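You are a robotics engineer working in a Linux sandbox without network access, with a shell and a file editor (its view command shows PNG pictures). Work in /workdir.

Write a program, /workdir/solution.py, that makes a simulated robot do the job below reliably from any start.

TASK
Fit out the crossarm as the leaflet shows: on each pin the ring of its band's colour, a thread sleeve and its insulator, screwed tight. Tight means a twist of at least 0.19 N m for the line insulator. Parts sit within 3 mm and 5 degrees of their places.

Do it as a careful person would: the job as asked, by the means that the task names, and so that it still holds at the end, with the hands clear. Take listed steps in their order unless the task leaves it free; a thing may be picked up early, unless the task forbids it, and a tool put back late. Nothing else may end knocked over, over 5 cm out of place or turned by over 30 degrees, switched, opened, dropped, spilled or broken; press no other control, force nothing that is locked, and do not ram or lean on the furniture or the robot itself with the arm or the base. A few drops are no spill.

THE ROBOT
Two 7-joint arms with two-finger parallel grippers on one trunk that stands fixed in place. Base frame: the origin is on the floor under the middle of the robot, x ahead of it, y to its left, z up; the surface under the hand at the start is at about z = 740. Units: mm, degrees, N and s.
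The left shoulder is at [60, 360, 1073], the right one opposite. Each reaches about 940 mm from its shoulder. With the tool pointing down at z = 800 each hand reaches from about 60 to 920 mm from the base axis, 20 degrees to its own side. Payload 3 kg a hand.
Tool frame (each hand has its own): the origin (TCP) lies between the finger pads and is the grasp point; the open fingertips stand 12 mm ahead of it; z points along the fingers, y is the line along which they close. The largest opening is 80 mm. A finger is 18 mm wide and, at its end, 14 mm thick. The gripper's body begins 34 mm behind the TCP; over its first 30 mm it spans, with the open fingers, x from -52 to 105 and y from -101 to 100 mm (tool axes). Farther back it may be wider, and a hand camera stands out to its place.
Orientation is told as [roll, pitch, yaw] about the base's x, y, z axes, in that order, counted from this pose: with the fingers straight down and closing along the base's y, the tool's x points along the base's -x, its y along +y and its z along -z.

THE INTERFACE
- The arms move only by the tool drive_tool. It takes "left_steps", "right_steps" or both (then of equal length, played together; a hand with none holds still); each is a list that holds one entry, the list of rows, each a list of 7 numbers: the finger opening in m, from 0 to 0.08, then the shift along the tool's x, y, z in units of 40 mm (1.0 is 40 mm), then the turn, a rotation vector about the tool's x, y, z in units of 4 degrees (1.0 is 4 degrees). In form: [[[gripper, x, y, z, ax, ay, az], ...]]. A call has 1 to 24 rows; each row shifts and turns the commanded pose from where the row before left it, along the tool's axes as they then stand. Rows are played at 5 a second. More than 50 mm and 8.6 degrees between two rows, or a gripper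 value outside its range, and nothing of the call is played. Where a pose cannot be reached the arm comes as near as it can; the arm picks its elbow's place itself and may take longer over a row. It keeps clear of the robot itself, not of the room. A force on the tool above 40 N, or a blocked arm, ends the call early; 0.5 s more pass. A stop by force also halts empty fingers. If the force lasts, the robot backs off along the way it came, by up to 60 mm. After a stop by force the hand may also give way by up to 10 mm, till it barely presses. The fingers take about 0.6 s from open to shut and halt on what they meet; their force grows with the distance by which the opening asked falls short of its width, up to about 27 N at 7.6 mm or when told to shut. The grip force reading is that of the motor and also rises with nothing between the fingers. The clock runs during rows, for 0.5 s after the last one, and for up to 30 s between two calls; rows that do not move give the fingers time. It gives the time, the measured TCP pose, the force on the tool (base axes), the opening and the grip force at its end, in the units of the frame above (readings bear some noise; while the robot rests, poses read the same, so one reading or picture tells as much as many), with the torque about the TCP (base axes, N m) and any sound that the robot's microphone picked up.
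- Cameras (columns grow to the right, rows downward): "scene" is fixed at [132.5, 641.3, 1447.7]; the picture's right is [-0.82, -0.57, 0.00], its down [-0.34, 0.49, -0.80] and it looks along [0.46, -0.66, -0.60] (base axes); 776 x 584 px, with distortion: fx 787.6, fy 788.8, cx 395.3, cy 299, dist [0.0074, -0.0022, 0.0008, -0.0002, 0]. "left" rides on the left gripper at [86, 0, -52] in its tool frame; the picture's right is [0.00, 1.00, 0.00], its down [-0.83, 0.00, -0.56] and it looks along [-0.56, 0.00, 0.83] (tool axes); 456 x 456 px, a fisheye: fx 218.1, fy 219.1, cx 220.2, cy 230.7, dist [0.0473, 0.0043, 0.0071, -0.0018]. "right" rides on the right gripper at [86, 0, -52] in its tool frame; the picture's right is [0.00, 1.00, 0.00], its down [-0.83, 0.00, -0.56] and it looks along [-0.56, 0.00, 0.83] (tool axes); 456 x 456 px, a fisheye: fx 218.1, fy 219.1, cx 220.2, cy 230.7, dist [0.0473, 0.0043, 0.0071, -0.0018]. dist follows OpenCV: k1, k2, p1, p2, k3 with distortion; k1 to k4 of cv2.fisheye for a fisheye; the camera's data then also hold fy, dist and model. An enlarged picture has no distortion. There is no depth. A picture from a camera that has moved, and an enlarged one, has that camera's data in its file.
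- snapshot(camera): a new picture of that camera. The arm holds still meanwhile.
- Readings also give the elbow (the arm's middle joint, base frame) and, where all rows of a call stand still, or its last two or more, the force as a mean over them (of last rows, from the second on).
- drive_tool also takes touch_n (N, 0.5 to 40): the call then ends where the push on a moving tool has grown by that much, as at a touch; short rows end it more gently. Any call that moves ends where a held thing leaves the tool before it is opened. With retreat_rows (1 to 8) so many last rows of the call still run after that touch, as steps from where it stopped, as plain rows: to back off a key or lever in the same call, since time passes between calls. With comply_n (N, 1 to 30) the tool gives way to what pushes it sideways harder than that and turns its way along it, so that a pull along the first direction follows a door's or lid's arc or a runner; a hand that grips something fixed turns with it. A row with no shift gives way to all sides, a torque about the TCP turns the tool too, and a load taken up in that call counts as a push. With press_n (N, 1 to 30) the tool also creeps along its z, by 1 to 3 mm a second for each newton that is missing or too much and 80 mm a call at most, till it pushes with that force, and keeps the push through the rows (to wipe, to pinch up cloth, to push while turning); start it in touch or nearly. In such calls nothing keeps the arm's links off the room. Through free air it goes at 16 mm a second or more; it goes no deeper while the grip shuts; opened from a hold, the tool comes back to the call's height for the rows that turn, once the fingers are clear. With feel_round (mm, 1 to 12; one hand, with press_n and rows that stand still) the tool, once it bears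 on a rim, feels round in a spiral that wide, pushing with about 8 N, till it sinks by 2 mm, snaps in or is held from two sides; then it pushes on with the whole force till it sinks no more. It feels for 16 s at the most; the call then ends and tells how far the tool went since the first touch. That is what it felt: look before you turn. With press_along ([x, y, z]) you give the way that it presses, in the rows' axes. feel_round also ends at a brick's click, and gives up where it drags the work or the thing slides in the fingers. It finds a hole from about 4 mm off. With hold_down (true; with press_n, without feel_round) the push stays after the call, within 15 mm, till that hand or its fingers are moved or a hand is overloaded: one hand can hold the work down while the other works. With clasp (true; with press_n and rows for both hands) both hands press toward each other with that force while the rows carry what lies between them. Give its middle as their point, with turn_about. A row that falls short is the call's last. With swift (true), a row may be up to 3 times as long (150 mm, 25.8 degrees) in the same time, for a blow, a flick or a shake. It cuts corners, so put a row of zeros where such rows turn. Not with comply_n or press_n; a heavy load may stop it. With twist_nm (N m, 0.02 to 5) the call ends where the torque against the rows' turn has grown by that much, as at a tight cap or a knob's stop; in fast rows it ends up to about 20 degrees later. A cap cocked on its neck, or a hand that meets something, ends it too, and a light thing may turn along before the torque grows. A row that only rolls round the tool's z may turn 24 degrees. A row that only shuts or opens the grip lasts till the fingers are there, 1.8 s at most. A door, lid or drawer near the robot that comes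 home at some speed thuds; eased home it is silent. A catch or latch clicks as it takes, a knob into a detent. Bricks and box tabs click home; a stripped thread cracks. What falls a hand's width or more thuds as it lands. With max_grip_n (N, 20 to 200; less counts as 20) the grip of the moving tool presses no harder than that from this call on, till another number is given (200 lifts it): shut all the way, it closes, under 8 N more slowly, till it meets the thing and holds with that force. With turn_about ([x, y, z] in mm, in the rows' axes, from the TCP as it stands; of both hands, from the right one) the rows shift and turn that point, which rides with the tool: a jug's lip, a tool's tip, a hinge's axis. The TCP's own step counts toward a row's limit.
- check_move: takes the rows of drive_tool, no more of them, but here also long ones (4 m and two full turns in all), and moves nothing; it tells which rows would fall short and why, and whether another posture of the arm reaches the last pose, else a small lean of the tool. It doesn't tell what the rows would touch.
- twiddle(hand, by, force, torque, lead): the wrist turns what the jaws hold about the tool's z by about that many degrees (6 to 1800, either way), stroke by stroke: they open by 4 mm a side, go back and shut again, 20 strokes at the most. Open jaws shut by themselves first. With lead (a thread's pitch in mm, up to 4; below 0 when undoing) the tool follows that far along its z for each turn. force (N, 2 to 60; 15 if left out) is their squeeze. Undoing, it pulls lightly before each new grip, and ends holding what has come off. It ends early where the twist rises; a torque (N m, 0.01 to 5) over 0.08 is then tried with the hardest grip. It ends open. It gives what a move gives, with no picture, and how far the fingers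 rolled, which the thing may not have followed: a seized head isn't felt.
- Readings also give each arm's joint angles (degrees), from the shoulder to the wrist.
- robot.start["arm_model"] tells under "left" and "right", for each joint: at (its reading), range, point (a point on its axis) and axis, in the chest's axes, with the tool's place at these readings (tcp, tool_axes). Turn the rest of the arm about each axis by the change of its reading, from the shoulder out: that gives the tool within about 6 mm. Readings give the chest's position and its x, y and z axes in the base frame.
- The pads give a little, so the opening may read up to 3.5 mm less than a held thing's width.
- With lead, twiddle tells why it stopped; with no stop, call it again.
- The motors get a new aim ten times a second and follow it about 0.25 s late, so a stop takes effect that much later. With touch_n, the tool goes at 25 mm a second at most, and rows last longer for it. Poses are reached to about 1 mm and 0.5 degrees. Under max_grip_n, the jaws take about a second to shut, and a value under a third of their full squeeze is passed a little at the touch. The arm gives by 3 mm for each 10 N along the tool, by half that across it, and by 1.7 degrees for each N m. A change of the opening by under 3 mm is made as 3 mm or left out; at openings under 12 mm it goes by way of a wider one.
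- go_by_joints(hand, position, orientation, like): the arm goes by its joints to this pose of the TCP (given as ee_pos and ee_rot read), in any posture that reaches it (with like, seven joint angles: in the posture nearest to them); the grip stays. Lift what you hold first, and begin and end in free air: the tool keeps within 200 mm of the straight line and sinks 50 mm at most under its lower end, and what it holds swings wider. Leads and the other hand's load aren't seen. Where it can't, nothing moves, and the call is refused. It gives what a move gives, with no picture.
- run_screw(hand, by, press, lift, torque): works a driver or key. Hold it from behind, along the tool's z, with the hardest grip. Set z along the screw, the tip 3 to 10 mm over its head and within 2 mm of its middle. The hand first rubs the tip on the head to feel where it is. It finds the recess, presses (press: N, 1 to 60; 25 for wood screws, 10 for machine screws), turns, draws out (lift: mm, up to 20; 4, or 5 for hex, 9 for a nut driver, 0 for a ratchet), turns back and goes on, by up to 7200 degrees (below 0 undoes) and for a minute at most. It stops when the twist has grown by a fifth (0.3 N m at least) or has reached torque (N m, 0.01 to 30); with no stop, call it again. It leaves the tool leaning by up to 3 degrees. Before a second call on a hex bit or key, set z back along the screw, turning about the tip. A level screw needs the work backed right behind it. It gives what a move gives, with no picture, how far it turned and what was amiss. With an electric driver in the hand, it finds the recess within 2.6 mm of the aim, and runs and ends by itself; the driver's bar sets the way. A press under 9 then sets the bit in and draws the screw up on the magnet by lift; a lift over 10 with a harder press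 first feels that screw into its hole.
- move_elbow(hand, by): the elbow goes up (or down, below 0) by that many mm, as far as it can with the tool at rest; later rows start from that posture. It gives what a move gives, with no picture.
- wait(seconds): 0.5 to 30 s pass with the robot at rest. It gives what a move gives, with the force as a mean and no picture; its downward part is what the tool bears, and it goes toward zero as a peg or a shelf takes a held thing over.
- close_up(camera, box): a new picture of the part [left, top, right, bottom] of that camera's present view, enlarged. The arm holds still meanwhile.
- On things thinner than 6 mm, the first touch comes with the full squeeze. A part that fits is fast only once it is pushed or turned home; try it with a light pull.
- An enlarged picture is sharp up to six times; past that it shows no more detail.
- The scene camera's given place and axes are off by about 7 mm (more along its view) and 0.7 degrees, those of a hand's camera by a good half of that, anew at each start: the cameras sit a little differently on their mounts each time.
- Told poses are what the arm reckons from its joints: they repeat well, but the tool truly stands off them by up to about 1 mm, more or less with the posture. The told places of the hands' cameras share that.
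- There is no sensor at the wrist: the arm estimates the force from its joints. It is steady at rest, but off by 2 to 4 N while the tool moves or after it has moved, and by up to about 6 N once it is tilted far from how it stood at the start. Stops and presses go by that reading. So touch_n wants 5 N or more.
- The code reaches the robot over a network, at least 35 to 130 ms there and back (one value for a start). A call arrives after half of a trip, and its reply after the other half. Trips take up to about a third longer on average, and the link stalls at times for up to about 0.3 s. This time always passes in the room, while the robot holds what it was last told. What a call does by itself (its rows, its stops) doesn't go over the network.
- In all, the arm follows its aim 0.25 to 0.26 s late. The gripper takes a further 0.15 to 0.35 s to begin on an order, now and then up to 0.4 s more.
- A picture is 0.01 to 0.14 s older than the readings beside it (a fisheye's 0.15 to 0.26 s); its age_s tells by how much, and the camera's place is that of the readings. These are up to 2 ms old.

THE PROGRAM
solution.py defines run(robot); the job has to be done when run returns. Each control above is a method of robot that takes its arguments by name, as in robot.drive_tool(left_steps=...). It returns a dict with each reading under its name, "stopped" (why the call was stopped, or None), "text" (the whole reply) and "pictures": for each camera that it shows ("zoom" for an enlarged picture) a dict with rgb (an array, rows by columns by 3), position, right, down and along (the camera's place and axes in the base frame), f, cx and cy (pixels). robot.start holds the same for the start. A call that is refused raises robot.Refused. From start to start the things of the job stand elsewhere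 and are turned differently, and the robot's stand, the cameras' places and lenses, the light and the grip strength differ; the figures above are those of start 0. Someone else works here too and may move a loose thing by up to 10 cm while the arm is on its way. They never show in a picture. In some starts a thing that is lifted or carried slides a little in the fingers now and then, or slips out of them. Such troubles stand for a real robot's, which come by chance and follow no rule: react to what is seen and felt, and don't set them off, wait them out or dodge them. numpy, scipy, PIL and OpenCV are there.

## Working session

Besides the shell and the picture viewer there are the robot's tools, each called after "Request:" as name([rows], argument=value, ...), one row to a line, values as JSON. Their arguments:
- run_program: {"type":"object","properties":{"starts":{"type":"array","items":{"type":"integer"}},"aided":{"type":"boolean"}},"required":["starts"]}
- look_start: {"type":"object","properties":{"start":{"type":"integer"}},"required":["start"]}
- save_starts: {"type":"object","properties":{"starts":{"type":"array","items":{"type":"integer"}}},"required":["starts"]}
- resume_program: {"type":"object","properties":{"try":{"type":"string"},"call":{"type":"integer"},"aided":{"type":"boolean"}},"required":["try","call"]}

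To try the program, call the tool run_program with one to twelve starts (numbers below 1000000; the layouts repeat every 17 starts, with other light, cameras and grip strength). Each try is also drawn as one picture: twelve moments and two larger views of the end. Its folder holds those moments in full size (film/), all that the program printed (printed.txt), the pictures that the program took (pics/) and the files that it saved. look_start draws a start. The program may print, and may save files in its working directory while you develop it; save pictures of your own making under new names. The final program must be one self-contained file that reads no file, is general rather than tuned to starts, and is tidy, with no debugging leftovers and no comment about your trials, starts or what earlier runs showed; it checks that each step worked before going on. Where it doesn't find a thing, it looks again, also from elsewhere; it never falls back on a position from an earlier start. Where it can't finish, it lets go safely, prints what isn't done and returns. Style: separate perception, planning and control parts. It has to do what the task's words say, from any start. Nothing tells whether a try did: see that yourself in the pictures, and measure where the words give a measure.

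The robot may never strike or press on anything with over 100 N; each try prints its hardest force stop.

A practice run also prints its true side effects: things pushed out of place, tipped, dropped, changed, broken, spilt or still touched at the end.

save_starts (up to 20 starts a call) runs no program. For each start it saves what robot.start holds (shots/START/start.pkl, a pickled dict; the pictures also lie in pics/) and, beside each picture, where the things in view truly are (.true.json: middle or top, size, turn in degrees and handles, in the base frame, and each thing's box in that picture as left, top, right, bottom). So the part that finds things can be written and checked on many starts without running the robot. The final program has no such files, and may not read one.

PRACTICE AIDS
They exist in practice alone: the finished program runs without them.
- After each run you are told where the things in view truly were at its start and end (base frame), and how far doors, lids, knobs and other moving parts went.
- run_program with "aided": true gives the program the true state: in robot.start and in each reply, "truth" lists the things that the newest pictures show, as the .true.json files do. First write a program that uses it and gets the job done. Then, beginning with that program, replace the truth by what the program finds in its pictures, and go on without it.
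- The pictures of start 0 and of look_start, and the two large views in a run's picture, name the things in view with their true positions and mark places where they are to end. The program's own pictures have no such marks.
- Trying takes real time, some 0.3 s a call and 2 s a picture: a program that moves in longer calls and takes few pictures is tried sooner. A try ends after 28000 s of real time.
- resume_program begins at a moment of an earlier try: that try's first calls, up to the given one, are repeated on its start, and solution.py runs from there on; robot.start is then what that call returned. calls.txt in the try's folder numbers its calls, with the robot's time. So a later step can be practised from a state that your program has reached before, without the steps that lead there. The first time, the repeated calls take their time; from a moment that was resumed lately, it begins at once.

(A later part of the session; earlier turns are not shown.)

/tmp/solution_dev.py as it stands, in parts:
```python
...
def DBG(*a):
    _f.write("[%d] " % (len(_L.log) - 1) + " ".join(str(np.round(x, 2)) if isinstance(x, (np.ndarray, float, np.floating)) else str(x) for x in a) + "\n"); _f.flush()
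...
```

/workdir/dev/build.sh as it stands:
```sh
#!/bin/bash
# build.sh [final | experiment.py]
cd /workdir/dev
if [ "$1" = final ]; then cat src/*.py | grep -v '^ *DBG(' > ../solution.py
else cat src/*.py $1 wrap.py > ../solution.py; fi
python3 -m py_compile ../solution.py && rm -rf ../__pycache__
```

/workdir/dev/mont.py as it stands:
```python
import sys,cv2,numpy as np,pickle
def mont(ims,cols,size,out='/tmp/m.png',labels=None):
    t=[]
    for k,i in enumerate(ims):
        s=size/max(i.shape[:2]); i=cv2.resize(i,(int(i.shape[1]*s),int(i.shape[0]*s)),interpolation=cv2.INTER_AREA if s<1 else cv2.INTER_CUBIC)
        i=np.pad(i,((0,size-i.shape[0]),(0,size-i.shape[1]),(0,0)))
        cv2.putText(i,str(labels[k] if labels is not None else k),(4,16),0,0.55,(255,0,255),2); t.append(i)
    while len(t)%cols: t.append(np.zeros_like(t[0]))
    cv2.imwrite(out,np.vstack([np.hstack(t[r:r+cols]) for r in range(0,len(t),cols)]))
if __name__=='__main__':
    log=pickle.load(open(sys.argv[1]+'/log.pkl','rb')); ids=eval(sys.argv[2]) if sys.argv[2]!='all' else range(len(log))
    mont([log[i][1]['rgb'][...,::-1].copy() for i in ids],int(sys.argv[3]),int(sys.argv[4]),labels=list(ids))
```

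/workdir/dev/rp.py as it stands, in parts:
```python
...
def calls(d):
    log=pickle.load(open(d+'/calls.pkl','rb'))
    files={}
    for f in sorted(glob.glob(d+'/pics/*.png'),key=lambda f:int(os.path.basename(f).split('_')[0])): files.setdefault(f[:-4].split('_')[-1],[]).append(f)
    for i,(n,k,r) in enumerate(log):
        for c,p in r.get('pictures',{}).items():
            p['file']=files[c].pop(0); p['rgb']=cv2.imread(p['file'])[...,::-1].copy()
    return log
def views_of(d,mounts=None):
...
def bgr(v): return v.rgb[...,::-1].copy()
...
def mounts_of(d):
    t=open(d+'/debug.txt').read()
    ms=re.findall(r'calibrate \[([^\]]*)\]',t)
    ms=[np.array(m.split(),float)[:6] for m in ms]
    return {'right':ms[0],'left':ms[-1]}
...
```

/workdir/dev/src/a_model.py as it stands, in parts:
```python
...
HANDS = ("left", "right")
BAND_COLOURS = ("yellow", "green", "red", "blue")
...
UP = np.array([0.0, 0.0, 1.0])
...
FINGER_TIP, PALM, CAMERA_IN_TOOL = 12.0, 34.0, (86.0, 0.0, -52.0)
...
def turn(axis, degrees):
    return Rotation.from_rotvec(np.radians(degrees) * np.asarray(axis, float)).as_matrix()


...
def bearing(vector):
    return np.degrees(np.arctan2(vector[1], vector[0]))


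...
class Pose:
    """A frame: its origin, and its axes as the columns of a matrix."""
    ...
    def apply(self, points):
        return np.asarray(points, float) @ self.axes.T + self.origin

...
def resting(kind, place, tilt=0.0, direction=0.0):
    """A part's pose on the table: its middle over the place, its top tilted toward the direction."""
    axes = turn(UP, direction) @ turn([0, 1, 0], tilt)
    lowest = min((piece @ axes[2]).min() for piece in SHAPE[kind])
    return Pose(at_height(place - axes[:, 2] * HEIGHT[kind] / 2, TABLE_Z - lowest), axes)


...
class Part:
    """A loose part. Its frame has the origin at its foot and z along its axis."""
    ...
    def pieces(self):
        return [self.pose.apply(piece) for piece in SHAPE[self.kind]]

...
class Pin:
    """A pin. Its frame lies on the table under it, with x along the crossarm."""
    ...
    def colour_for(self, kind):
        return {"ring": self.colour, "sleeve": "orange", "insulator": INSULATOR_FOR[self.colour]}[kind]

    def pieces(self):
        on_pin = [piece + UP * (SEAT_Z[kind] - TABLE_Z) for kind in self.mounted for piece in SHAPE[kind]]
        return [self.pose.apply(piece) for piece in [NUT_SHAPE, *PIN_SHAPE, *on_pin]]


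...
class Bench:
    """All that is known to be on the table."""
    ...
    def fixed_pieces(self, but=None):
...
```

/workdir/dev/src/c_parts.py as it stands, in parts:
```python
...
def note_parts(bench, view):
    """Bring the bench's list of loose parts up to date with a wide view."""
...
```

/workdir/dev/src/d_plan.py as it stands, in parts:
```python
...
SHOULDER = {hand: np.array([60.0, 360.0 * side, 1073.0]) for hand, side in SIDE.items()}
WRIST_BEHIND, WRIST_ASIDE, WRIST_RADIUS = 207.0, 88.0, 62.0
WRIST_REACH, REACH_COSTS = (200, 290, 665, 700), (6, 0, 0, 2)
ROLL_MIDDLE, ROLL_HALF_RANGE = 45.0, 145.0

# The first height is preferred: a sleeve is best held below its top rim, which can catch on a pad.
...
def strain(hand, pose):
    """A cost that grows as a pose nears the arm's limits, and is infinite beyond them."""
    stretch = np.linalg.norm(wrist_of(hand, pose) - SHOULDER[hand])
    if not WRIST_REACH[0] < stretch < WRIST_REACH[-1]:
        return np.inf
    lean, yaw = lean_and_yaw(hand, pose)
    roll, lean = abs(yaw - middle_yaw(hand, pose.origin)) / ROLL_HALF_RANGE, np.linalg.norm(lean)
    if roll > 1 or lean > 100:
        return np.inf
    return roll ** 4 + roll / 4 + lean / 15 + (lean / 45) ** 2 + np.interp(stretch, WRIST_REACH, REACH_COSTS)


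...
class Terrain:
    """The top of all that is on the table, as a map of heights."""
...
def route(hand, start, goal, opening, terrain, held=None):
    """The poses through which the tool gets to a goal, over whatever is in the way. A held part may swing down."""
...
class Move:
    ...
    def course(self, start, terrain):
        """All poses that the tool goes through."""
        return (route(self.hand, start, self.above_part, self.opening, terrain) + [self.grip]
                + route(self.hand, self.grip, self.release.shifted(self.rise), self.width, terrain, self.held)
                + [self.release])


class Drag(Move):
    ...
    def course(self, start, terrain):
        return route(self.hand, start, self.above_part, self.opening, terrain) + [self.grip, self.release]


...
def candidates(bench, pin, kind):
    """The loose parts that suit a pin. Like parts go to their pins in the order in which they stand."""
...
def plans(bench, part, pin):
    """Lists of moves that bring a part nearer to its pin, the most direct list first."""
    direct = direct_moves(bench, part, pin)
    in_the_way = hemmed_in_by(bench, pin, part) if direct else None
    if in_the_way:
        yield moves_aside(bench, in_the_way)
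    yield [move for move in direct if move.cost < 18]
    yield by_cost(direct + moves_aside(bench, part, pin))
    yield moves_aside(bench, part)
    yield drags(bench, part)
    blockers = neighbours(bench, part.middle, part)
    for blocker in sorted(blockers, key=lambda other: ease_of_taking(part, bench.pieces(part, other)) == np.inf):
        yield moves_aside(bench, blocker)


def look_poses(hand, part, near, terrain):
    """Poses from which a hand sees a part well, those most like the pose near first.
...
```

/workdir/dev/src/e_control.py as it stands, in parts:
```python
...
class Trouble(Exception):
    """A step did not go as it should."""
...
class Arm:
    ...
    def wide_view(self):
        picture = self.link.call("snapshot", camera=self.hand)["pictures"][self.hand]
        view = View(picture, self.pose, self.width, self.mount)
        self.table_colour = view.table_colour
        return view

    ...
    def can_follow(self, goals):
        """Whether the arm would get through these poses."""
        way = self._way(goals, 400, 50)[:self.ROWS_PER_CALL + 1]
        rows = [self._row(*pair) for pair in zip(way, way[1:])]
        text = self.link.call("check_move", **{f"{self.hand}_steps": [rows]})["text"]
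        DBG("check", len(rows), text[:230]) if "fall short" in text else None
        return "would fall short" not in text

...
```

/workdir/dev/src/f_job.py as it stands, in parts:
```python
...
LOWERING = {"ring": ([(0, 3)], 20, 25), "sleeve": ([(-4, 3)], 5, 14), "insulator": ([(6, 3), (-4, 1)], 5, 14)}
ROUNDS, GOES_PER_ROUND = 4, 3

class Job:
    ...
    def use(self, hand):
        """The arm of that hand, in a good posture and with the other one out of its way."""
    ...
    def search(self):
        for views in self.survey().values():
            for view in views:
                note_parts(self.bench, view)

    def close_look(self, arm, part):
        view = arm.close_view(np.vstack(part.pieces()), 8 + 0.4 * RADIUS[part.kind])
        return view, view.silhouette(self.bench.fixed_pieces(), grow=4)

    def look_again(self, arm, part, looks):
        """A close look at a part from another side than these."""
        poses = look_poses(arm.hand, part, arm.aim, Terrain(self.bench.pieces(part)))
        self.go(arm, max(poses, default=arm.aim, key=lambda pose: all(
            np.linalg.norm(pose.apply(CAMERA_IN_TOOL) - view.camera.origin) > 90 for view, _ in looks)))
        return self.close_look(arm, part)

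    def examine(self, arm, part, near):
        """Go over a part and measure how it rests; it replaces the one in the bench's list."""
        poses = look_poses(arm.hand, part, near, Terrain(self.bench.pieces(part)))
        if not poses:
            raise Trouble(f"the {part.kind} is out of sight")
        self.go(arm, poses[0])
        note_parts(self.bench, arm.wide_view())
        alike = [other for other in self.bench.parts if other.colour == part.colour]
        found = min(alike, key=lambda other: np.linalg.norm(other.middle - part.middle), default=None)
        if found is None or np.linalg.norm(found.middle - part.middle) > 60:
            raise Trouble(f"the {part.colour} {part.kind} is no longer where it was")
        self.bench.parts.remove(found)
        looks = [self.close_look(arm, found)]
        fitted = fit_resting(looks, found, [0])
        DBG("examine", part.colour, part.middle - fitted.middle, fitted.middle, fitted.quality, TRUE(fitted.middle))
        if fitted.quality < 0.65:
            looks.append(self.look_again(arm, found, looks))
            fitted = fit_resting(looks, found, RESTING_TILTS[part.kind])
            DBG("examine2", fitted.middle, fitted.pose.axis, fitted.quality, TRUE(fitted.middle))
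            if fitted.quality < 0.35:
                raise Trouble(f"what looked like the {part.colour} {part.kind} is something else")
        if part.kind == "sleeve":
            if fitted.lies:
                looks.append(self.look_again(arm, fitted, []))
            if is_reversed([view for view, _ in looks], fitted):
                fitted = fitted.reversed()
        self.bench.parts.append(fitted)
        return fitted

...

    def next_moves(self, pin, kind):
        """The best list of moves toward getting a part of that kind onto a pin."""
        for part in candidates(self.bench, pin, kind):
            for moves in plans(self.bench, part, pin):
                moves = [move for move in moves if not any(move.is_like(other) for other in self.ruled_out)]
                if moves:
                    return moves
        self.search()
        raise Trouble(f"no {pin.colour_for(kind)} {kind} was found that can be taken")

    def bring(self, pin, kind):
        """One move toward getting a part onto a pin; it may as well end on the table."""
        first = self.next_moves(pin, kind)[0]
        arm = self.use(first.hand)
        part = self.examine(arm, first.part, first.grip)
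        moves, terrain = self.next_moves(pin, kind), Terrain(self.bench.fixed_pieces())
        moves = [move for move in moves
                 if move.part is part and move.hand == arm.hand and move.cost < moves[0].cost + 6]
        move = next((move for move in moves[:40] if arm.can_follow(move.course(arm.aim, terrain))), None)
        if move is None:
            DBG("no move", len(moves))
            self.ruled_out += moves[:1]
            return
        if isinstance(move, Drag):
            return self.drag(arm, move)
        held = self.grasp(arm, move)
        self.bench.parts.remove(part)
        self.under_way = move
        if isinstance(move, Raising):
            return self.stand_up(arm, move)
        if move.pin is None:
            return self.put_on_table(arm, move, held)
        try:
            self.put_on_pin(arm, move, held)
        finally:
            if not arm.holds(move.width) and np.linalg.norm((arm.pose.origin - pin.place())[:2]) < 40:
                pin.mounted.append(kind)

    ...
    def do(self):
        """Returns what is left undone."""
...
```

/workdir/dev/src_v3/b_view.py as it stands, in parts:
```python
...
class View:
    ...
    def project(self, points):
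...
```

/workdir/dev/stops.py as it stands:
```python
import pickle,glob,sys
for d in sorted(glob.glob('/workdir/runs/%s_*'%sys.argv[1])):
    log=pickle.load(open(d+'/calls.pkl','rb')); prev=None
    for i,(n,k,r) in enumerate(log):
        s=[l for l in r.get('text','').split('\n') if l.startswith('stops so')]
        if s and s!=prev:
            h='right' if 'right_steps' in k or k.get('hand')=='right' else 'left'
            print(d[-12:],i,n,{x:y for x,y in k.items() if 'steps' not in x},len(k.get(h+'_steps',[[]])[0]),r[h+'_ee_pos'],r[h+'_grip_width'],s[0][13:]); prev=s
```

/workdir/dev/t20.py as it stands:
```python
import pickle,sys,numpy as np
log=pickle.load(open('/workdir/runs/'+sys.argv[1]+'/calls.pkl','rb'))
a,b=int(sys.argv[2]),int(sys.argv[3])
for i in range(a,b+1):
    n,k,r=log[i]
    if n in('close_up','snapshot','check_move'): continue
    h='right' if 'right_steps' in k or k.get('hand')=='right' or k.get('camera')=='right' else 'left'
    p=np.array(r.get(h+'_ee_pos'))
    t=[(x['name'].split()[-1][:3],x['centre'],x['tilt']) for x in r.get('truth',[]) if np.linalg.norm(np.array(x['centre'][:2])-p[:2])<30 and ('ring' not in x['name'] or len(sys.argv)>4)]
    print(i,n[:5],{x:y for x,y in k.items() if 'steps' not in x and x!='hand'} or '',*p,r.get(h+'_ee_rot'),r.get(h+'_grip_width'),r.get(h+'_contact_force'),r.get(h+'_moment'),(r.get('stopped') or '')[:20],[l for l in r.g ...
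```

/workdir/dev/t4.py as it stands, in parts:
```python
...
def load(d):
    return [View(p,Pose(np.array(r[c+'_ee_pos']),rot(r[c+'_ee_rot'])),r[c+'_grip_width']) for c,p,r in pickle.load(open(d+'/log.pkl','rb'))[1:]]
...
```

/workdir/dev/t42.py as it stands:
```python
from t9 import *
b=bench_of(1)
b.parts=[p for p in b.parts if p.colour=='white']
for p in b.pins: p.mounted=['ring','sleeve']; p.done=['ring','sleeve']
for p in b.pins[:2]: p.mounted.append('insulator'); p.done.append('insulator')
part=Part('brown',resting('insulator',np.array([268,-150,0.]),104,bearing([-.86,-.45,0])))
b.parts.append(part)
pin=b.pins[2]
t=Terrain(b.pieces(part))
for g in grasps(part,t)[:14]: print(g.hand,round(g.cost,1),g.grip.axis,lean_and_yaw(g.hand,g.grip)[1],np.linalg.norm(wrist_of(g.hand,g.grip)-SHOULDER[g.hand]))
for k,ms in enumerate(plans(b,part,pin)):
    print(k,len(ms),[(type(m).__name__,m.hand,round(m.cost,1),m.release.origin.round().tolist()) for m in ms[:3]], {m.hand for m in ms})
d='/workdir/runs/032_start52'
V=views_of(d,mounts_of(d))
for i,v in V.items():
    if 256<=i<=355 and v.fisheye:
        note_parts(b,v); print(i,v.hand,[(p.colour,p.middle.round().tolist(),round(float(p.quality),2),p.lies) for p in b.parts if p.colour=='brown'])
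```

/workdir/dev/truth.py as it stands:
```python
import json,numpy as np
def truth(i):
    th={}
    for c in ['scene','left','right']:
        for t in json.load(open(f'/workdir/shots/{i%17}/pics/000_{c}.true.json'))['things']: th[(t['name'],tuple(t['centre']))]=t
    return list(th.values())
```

```bash
cd /workdir/dev; python3 - <<'E'
s=open('src/f_job.py').read()
old=s[s.index("    def next_moves(self, pin, kind):"):s.index("        if isinstance(move, Drag):")]
new='''    def options(self, pin, kind):
        """Lists of moves toward getting a part of that kind onto a pin, the best list first."""
        for part in candidates(self.bench, pin, kind):
            for moves in plans(self.bench, part, pin):
                yield [move for move in moves if not any(map(move.is_like, self.ruled_out))]

    def choose(self, arm, part, options):
        """The best move with this part that the arm can follow; None if another arm or part should come first."""
        def elsewhere(move):
            return move.part is not part or move.hand != arm.hand

        terrain = Terrain(self.bench.fixed_pieces())
        for moves in options:
            for move in sorted(moves, key=lambda move: move.cost + 6 * elsewhere(move))[:CHECKS_PER_LIST]:
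                if elsewhere(move):
                    return None
                if arm.can_follow(move.course(arm.aim, terrain)):
                    return move
                self.ruled_out.append(move)
        return None

    def bring(self, pin, kind):
        """One move toward getting a part onto a pin; it may as well end on the table."""
        first = next(itertools.chain.from_iterable(self.options(pin, kind)), None)
        if first is None:
            self.search()
            raise Trouble(f"no {pin.colour_for(kind)} {kind} was found that can be taken")
        arm = self.use(first.hand)
        part = self.examine(arm, first.part, first.grip)
        move = self.choose(arm, part, self.options(pin, kind))
        if move is None:
            DBG("no move")
            return
'''
s=s.replace(old,new)
s=s.replace("ROUNDS, GOES_PER_ROUND = 4, 3","ROUNDS, GOES_PER_ROUND, CHECKS_PER_LIST = 4, 3, 60")
old=s[s.index("    def look_again(self, arm, part, looks):"):s.index("        note_parts(self.bench, arm.wide_view())\n        alike")]
new='''    def go_and_face(self, arm, part, near, looks=()):
        """Go to where the hand sees a part well, from another side than in these looks if it can."""
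        def same_side(pose):
            return any(np.linalg.norm(pose.apply(CAMERA_IN_TOOL) - view.camera.origin) < 90 for view, _ in looks)

        terrain = Terrain(self.bench.fixed_pieces())
        for pose in sorted(look_poses(arm.hand, part, near, Terrain(self.bench.pieces(part))), key=same_side):
            way = route(arm.hand, arm.aim, pose, arm.width, terrain)
            if arm.can_follow(way):
                return arm.move(*way)
        raise Trouble(f"the {part.kind} is out of sight")

    def look_again(self, arm, part, looks):
        self.go_and_face(arm, part, arm.aim, looks)
        return self.close_look(arm, part)

    def examine(self, arm, part, near):
        """Go over a part and measure how it rests; it replaces the one in the bench's list."""
        self.go_and_face(arm, part, near)
'''
s=s.replace(old,new)
open('src/f_job.py','w').write(s)
E
cat > exp_near.py <<'E'

def run(robot):
    st = dict(robot.start); st["pictures"] = {h: robot.snapshot(camera=h)["pictures"][h] for h in HANDS}; robot.start = st
    global _L, _f
    job = Job(robot)
    pins=[Pin(c,Pose(np.array([570,420-200*i,740.]),turn(UP,-90))) for i,c in enumerate(BAND_COLOURS)]
    for p in pins: p.seen_by={h:p.pose for h in HANDS}; p.mounted=['ring','sleeve']; p.done=['ring','sleeve']
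    pins[0].mounted.append('insulator'); pins[0].done.append('insulator')
    b=job.bench=Bench(pins); b.leaflet=Pose(np.array([768,120,740.]))
    job.arms['right'].mount=np.array(%s); job.arms['left'].mount=np.array(%s)
    b.parts+=[Part('brown',resting('insulator',np.array([268,-150,0.]),104,bearing([-.86,-.45,0]))),Part('brown',resting('insulator',np.array([764,-238,0.]))),Part('white',resting('insulator',np.array([358,339,0.])))]
    job.learn_bench=lambda: None
    print(job.do())
E
python3 - <<'E'
import re
t=open('/workdir/runs/032_start52/debug.txt').read()
ms=[[float(x) for x in m.split()[:6]] for m in re.findall(r'calibrate \[([^\]]*)\]',t)]
s=open('/workdir/dev/exp_near.py').read()%(ms[0],ms[-1]); open('/workdir/dev/exp_near.py','w').write(s)
E
./build.sh exp_near.py
```

```text
(no output)
```

Request:
resume_program(try="032_start52", call=258, aided=true)

```text
start 52: the program ran to its end; ended at 1056 s after 150 calls; force stops 2, the hardest at 47 N; side effects: none; picture: runs/041_start52/film.png
truly, at the start (base frame, mm): phase ring middle [414.0, 56.0, 748.0], turned -143.0 degrees; thread sleeve middle [679.0, 300.0, 755.0], turned 117.0 degrees; phase ring middle [616.0, 105.0, 748.0], turned 43.0 degrees; thread sleeve middle [499.0, 249.0, 755.0], turned 26.0 degrees; phase ring middle [481.0, 123.0, 748.0], turned 12.0 degrees; thread sleeve middle [508.0, 59.0, 755.0], turned 160.0 degrees; phase ring middle [625.0, 173.0, 748.0], turned 148.0 degrees; thread sleeve middle [688.0, 9.0, 755.0], turned 19.0 degrees; line insulator middle [836.0, 462.0, 782.0], turned -115.0 degrees; line insulator middle [369.0, -96.0, 782.0], turned 11.0 degrees; line insulator middle [764.0, -238.0, 782.0], turned 164.0 degrees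; line insulator middle [358.0, 339.0, 782.0], turned -13.0 degrees; leaflet middle [864.0, 120.0, 873.0], turned -90.0 degrees
truly, at the end (base frame, mm): phase ring middle [570.0, 220.0, 806.0], turned -20.0 degrees; phase ring middle [570.0, 20.0, 806.0], turned -62.0 degrees; phase ring middle [570.0, -180.0, 806.0], turned -17.0 degrees; line insulator middle [570.0, 420.0, 866.0], turned -134.0 degrees; line insulator middle [570.0, 220.0, 866.0], turned 132.0 degrees; line insulator middle [570.0, 20.0, 866.0], turned -171.0 degrees; line insulator middle [570.0, -180.0, 866.0], turned -56.0 degrees
setback: stopped in row 23 (left hand): the force on the tool passed its limit at 40 N (the readings are from after the stop)
[]
```

```bash
cd /workdir/dev; cut -c1-200 ../runs/041_start52/debug.txt | grep -v "^\[[0-9]*\] check"; python3 stops.py 041 | cut -c1-300
```

```text
[6] examine brown [-11.02  -0.87 -11.07] [ 279.02 -149.13  782.5 ] 0.32 T:[-12.0, 0.1, -10.5]/104
[9] examine2 [ 268.3  -149.08  771.43] [-0.86 -0.45 -0.24] 0.97 T:[-1.3, 0.1, 0.6]/104
[17] pick left brown 16.7 48.9 [0.17 0.27 1.2 ] 20 84 raise  T:[-1.3, 0.1, -0.4]/103
[18] TROUBLE work_on ['green', 'insulator'] stopped in row 23 (left hand): the force on the tool passed its limit at 40 N (the readings are from after the stop) 
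[20] fit held 0.61 0.64
[20] hold brown 0.97 [0. 0. 0.] 0  T:[-1.6, -0.7, -0.5]/104 104
[32] examine brown [-16.02   5.95 -11.07] [ 284.33 -155.03  782.5 ] 0.27 T:[-15.3, 3.0, -10.5]/104
[35] examine2 [ 270.   -151.75  771.43] [-0.87 -0.43 -0.24] 0.92 T:[-1.0, -0.2, 0.6]/104
[40] pick left brown 12.74 49.5 [-0.07 -0.14 -0.  ] 0 0 aside  T:[0.0, -0.2, -0.4]/103
[42] fit held 0.44 0.48
[42] hold brown 0.92 [0. 0. 0.] 0  T:[0.1, -0.1, 0.3]/103 104
[49] examine brown [ 17.85 -15.67 -11.07] [352.15  15.67 782.5 ] 0.32 T:[1.8, -16.7, -10.5]/104
[52] examine2 [354.71  -1.38 771.43] [-0.11 -0.96 -0.24] 0.92 T:[-0.7, 0.4, 0.6]/104
[56] pick left brown 11.75 49.1 [-0.29  0.39  0.2 ] 50 54 raise  T:[-0.7, 0.4, -0.4]/104
[66] examine brown [-0.04 -0.39  0.  ] [ 764.04 -237.61  782.5 ] 0.9 T:[-0.0, -0.4, -0.5]/0
[71] pick right brown 0.01 49.4 [-0.34 -0.69 -0.6 ] 0 0 pin  T:[-0.0, -0.4, 0.5]/0
[73] fit held 0.62 0.65
[73] hold brown 0.9 [0. 0. 0.] 0  T:[-0.0, 0.4, -0.4]/0 0
[75] lowered insulator 0.4 [ 0.2  0.7 -2.5]
[80] on pin q 0.77
[80] on pin insulator 12.0 T:[0.0, 0.0, 12.5]/0
[83] twiddle ['time_s: 754.7', 'stops so far: 1, the hardest at 40 N', 'fingers rolled: 1080.0', 'strokes: 7'] [570.1  20.4 888.2]
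[85] twiddle ['time_s: 779.6', 'stops so far: 1, the hardest at 40 N', 'fingers rolled: 1.0', 'strokes: 2', 'stopped: the twist at the wrist rose to the torque asked for'] [570.2  19.3 888.1]
[89] on pin q 0.68
[89] on pin insulator -0.5 T:[0.0, 0.0, 0.5]/0
[94] examine white [-0.07 -0.82  0.  ] [358.07 339.82 782.5 ] 1.0 T:[-0.1, -0.8, -0.5]/0
[102] pick right white 0.6 49.8 [-0.17 -0.52  0.5 ] 0 0 pin  T:[-0.1, -0.8, 0.5]/0
[104] fit held 0.36 0.4
[104] hold white 1.0 [0. 0. 0.] 0  T:[-0.8, -0.3, 0.2]/0 0
[110] lowered insulator 0.3 [ 0.2  0.8 -3.9]
[115] on pin q 0.53
[115] on pin insulator 13.0 T:[0.0, 0.0, 12.5]/0
[118] twiddle ['time_s: 920.9', 'stops so far: 2, the hardest at 47 N', 'fingers rolled: 1032.0', 'strokes: 9', 'stopped: the twist at the wrist rose to the torque asked for'] [ 570.  -180.4  891.2]
[122] on pin q 0.63
[122] on pin insulator -0.5 T:[0.0, 0.0, 0.5]/0
[127] examine brown [-0.68  0.28  0.  ] [365.39  84.95 782.5 ] 0.82 T:[-1.4, 0.0, -0.5]/0
[132] pick left brown 0.02 49.8 [-0.39  0.05  0.1 ] 0 0 pin  T:[-0.4, 1.0, 0.5]/0
[134] fit held 0.57 0.59
[134] hold brown 0.82 [0. 0. 0.] 0  T:[-1.0, -0.0, -0.7]/0 0
[136] lowered insulator 0.6 [-0.2  0.  -1.3]
[140] on pin q 0.7
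[140] on pin insulator 11.5 T:[0.0, 0.0, 12.5]/0
[143] twiddle ['time_s: 1025.5', 'stops so far: 2, the hardest at 47 N', 'fingers rolled: 1080.0', 'strokes: 7'] [570.1 219.9 889.1]
[145] twiddle ['time_s: 1049.4', 'stops so far: 2, the hardest at 47 N', 'fingers rolled: 1.0', 'strokes: 2', 'stopped: the twist at the wrist rose to the torque asked for'] [570.1 220.  889.3]
[149] on pin q 0.62
[149] on pin insulator -1.0 T:[0.0, 0.0, 0.5]/0
/041_start52 18 drive_tool {} 24 [329.4, -117.0, 816.2] 48.9  1, the hardest at 40 N
/041_start52 110 drive_tool {'touch_n': 6.0} 10 [569.9, -180.3, 902.8] 49.7  2, the hardest at 47 N
```

```bash
cd /workdir/dev; python3 t20.py 041_start52 15 24 | cut -c1-260;  python3 t20.py 041_start52 105 112 | cut -c1-260; python3 - <<'E'
import pickle
log=pickle.load(open('/workdir/runs/041_start52/calls.pkl','rb'))
print(log[18][2]['text']); print(log[110][2]['text'])
E
ls ../runs/041_start52/film ../runs/041_start52/pics | head -30
```

```text
15 drive  246.4 -160.3 857.9 [0.0, -19.8, 27.6] 72.7 [0.4, 1.9, 0.5] [-0.08, 0.11, 0.02]   [('ins', [267.0, -149.0, 772.0], 104)]
16 drive {'touch_n': 8.0} 247.4 -159.7 766.6 [0.0, -19.8, 27.5] 72.7 [0.7, 2.0, 0.1] [-0.28, 0.04, 0.06]   [('ins', [267.0, -149.0, 772.0], 104)]
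17 drive  247.4 -159.8 766.7 [-0.1, -19.8, 27.5] 48.9 [0.9, 1.4, 0.2] [-0.26, 0.0, 0.06]   [('ins', [267.0, -149.0, 771.0], 103)]
18 drive  329.4 -117.0 816.2 [0.1, 69.7, 27.8] 48.9 [-2.0, 2.2, -0.4] [0.18, -0.33, 0.69] stopped in row 23 (l  [('ins', [334.0, -115.0, 794.0], 15)]
19 drive  247.5 -160.3 862.8 [-0.2, -19.5, 27.5] 48.9 [-1.3, 1.6, -3.2] [-0.25, 0.03, 0.06]   [('ins', [267.0, -150.0, 868.0], 104)]
21 drive {'touch_n': 6.0} 248.4 -159.2 766.5 [-0.3, -19.8, 27.5] 48.9 [-1.1, -0.6, -4.2] [0.11, 0.01, 0.2] stopped in row 20 (l  [('ins', [268.0, -149.0, 771.0], 104)]
22 drive  248.4 -159.3 766.6 [-0.3, -19.8, 27.5] 72.9 [-1.0, -0.3, -0.7] [0.13, -0.15, 0.17]   [('ins', [269.0, -152.0, 772.0], 104)]
23 drive  248.0 -159.9 923.5 [-0.3, -19.8, 27.5] 72.9 [0.0, 2.2, -0.3] [-0.31, 0.01, -0.05]   [('ins', [269.0, -152.0, 772.0], 104)]
24 drive  247.9 -160.4 1010.0 [-0.3, -19.8, 27.5] 72.9 [-1.7, 2.7, -1.2] [-0.29, -0.14, -0.11]   [('ins', [269.0, -152.0, 772.0], 104)]
105 drive  570.1 -180.0 959.6 [0.0, 0.1, 60.2] 49.8 [-0.1, 0.9, -3.1] [0.12, -0.14, 0.01]   [('sle', [570.0, -180.0, 867.0], 0), ('ins', [570.0, -180.0, 935.0], 0)]
106 drive  569.4 -180.0 959.6 [0.0, 0.1, 60.1] 49.8 [0.2, 0.7, -3.3] [0.1, 0.05, -0.02]   [('sle', [570.0, -180.0, 867.0], 0), ('ins', [569.0, -180.0, 935.0], 0)]
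107 drive  569.6 -181.0 959.9 [0.0, 0.1, 60.1] 49.8 [-0.5, 0.7, -3.2] [0.15, -0.03, -0.02]   [('sle', [570.0, -180.0, 867.0], 0), ('ins', [569.0, -181.0, 935.0], 0)]
108 drive  569.6 -181.0 959.9 [0.0, 0.1, 60.1] 49.8 [-0.5, 0.8, -3.2] [0.14, -0.03, -0.02]   [('sle', [570.0, -180.0, 867.0], 0), ('ins', [569.0, -181.0, 935.0], 0)]
109 drive {'touch_n': 6.0} 569.6 -180.8 907.6 [0.0, 0.1, 60.2] 49.8 [-0.6, 0.1, -2.7] [0.31, -0.15, -0.03]   [('sle', [570.0, -180.0, 868.0], 0), ('ins', [570.0, -181.0, 883.0], 0)]
110 drive {'touch_n': 6.0} 569.9 -180.3 902.8 [0.0, 0.1, 60.1] 49.7 [0.2, 0.8, -3.9] [0.07, -0.29, 0.02] stopped in row 7 (ri  [('sle', [570.0, -180.0, 867.0], 0), ('ins', [570.0, -180.0, 878.0], 0)]
111 drive  569.9 -180.3 902.8 [0.0, 0.1, 60.1] 72.7 [-0.9, 0.0, 0.6] [0.2, -0.17, 0.01]   [('sle', [570.0, -180.0, 867.0], 0), ('ins', [570.0, -180.0, 878.0], 0)]
112 drive  570.0 -180.3 943.4 [-0.1, 0.0, 60.1] 72.7 [-0.2, 0.7, -0.9] [0.15, -0.01, -0.01]   [('sle', [570.0, -180.0, 867.0], 0), ('ins', [570.0, -180.0, 878.0], 0)]
time_s: 558.7
left_ee_pos: [329.4, -117.0, 816.2]
left_ee_rot: [0.1, 69.7, 27.8]
left_contact_force: [-2.0, 2.2, -0.4]
left_moment: [0.18, -0.33, 0.69]
left_grip_width: 48.9
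left_grasp_force: 35.6
left_joint angles: [33.4, 42.7, 9.9, 108.0, 57.7, 77.4, 30.7]
left_elbow: [281.2, 197.0, 1249.9]
right_ee_pos: [451.4, -540.3, 1100.1]
right_ee_rot: [0.0, 0.0, 0.1]
right_contact_force: [1.0, 0.4, -0.4]
right_moment: [0.26, 0.13, -0.08]
right_grip_width: 37.5
right_grasp_force: 0.0
right_joint angles: [-58.1, -25.1, 30.1, 136.6, 13.4, 66.1, -36.0]
right_elbow: [58.0, -279.0, 1389.0]
left joints allow a turn about the tool's z of: [290.0, -90.0]
the left wrist leant on something, up to 7 N
chest position: [0.0, -0.2, 1073.0]
chest axes: [[1.0, 0.0, -0.0001], [0.0, 1.0, 0.0001], [0.0001, -0.0001, 1.0]]
stops so far: 1, the hardest at 40 N
stopped in row 23 (left hand): the force on the tool passed its limit at 40 N (the readings are from after the stop); the commanded pose is now the measured one
time_s: 819.7
left_ee_pos: [451.8, 541.0, 1099.9]
left_ee_rot: [-0.1, 0.0, -0.3]
left_contact_force: [1.7, 0.4, 2.2]
left_moment: [-0.09, -0.05, 0.12]
left_grip_width: 72.3
left_grasp_force: 0.1
left_joint angles: [-28.1, -21.5, 3.0, 136.9, 1.3, 64.6, -26.2]
left_elbow: [28.0, 338.0, 1397.0]
right_ee_pos: [569.9, -180.3, 902.8]
right_ee_rot: [0.0, 0.1, 60.1]
right_contact_force: [0.2, 0.8, -3.9]
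right_moment: [0.07, -0.29, 0.02]
right_grip_width: 49.7
right_grasp_force: 35.5
right_joint angles: [-98.2, -28.6, 117.0, 127.0, 36.6, 45.4, -65.8]
right_elbow: [159.0, -188.0, 1333.0]
right joints allow a turn about the tool's z of: [200.0, -160.0]
chest position: [0.0, -0.1, 1073.0]
chest axes: [[1.0, 0.0, -0.0001], [0.0, 1.0, 0.0], [0.0001, 0.0, 1.0]]
stops so far: 2, the hardest at 47 N
stopped in row 7 (right hand): the force on the tool passed its limit at 47 N (the readings are from after the stop); the commanded pose is now the measured one
../runs/041_start52/film:
00_525s.png
01_554s.png
02_584s.png
03_616s.png
04_651s.png
05_685s.png
06_685s.png
07_755s.png
08_795s.png
09_921s.png
10_1026s.png
11_1056s.png

../runs/041_start52/pics:
302_left.json
302_left.png
303_right.json
303_right.png
306_left.json
306_left.png
307_zoom.json
307_zoom.png
310_zoom.json
310_zoom.png
322_zoom.json
322_zoom.png
328_left.json
328_left.png
334_left.json
```

View /workdir/runs/041_start52/film/01_554s.png

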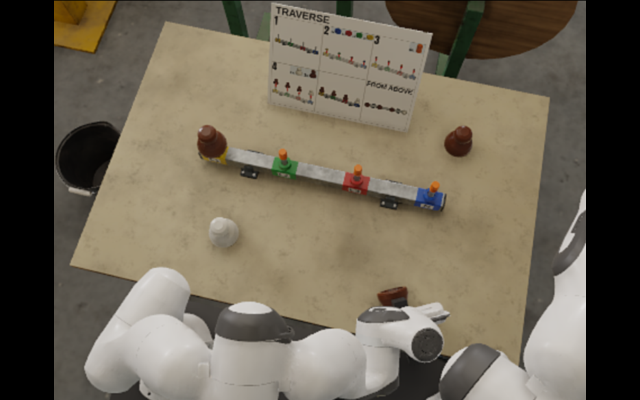

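```bash
cd /workdir/runs; python3 - <<'E'
import pickle,glob,re
for f in sorted(glob.glob('0[2-4]*/calls.pkl')):
    try: log=pickle.load(open(f,'rb'))
    except Exception as e: continue
    for i,(n,k,r) in enumerate(log):
        for l in r.get('text','').split('\n'):
            if 'leant' in l or 'leaned' in l:
                h='left' if 'left' in l else 'right'
                print(f[:-10],i,n,l,r.get(h+'_ee_pos'),r.get(h+'_ee_rot'))
E
```

```text
041_start52 18 drive_tool the left wrist leant on something, up to 7 N [329.4, -117.0, 816.2] [0.1, 69.7, 27.8]
```

```bash
cd /workdir/dev; cat > t43.py <<'E'
from rp import *
d='/workdir/runs/032_start52'
V=views_of(d,mounts_of(d))
c=[(v.project(np.array([100,0,850.]))-v.centre,i) for i,v in V.items() if v.fisheye]
c=sorted(c,key=lambda o:np.linalg.norm(o[0]))[:4]
ims=[]
for _,i in c:
    v=V[i]; im=cv2.resize(bgr(v),None,fx=1.5,fy=1.5)
    for x in (100,150,200):
        for y in range(-400,401,100):
            p=v.project(np.array([x,y,740.]))*1.5; cv2.circle(im,tuple(p.astype(int)),2,(0,0,255) if x==200 else (255,0,0),-1)
    ims.append(im); print(i,v.camera.origin)
mont(ims,2,684)
E
python3 t43.py
```

```text
519 [ 513.818  164.737 1155.896]
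445 [ 515.117  163.154 1157.407]
343 [ 514.833  163.833 1156.198]
528 [ 514.327 -167.728 1150.186]
```

View /tmp/m.png

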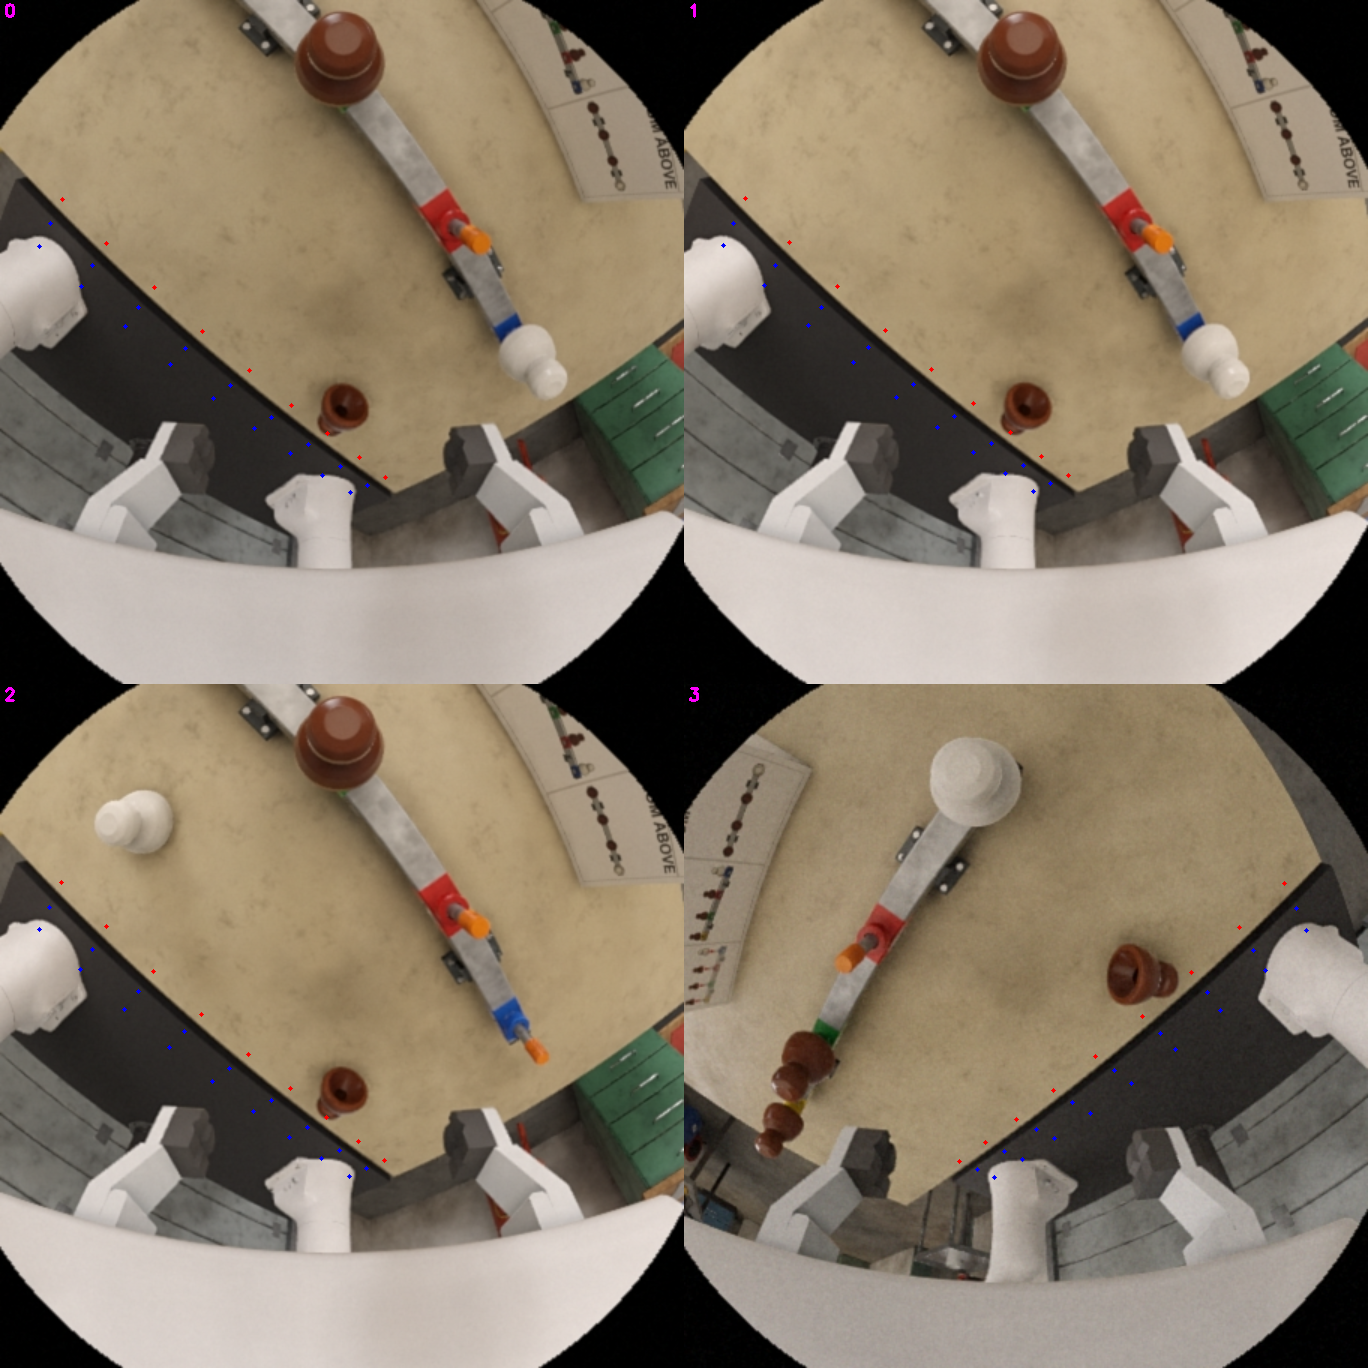

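```bash
cd /workdir/dev; python3 - <<'E'
s=open('src/d_plan.py').read()
s=s.replace("""WRIST_REACH, REACH_COSTS = (200, 290, 665, 700), (6, 0, 0, 2)
""","""WRIST_REACH, REACH_COSTS = (200, 290, 665, 700), (6, 0, 0, 2)
COLUMN_CLEARANCE = 220.0        # of a hand's flange from the upright under either shoulder
""")
s=s.replace("""    if not WRIST_REACH[0] < stretch < WRIST_REACH[-1]:
        return np.inf
""","""    x, y, _ = pose.origin - WRIST_BEHIND * pose.axis
    clearance = min(np.hypot(x - shoulder[0], y - shoulder[1]) for shoulder in SHOULDER.values())
    if clearance < COLUMN_CLEARANCE or not WRIST_REACH[0] < stretch < WRIST_REACH[-1]:
        return np.inf
""")
s=s.replace("if move.cost < 18]","if move.cost < 14]")
open('src/d_plan.py','w').write(s)
E
python3 t42.py | head -12; ./build.sh
```

```text
left 0.1 [ 0.  0. -1.] -152.37892501692448 476.26551161870094
left 0.8 [ 0.154  0.081 -0.985] -152.37892501692448 482.2245821519219
0 0 [] set()
1 12 [('Move', 'left', np.float64(13.2), [376.0, -23.0, 766.0]), ('Move', 'left', np.float64(13.2), [382.0, -21.0, 766.0]), ('Move', 'left', np.float64(14.6), [376.0, -23.0, 766.0])] {'left'}
2 12 [('Move', 'left', np.float64(3.1), [390.0, -4.0, 766.0]), ('Move', 'left', np.float64(3.1), [384.0, -3.0, 766.0]), ('Move', 'left', np.float64(3.1), [396.0, -3.0, 766.0])] {'left'}
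3 60 [('Drag', 'left', np.float64(0.5), [243.0, -150.0, 831.0]), ('Drag', 'left', np.float64(0.5), [244.0, -149.0, 831.0]), ('Drag', 'left', np.float64(0.7), [243.0, -149.0, 831.0])] {'left'}
256 left [('brown', [268.0, -150.0, 771.0], 0.93, np.True_)]
265 right [('brown', [268.0, -150.0, 771.0], 0.93, np.True_)]
300 left [('brown', [268.0, -150.0, 771.0], 0.93, np.True_)]
302 left [('brown', [268.0, -150.0, 771.0], 0.93, np.True_)]
304 left [('brown', [268.0, -150.0, 771.0], 0.93, np.True_)]
306 left [('brown', [268.0, -150.0, 771.0], 0.93, np.True_)]
```

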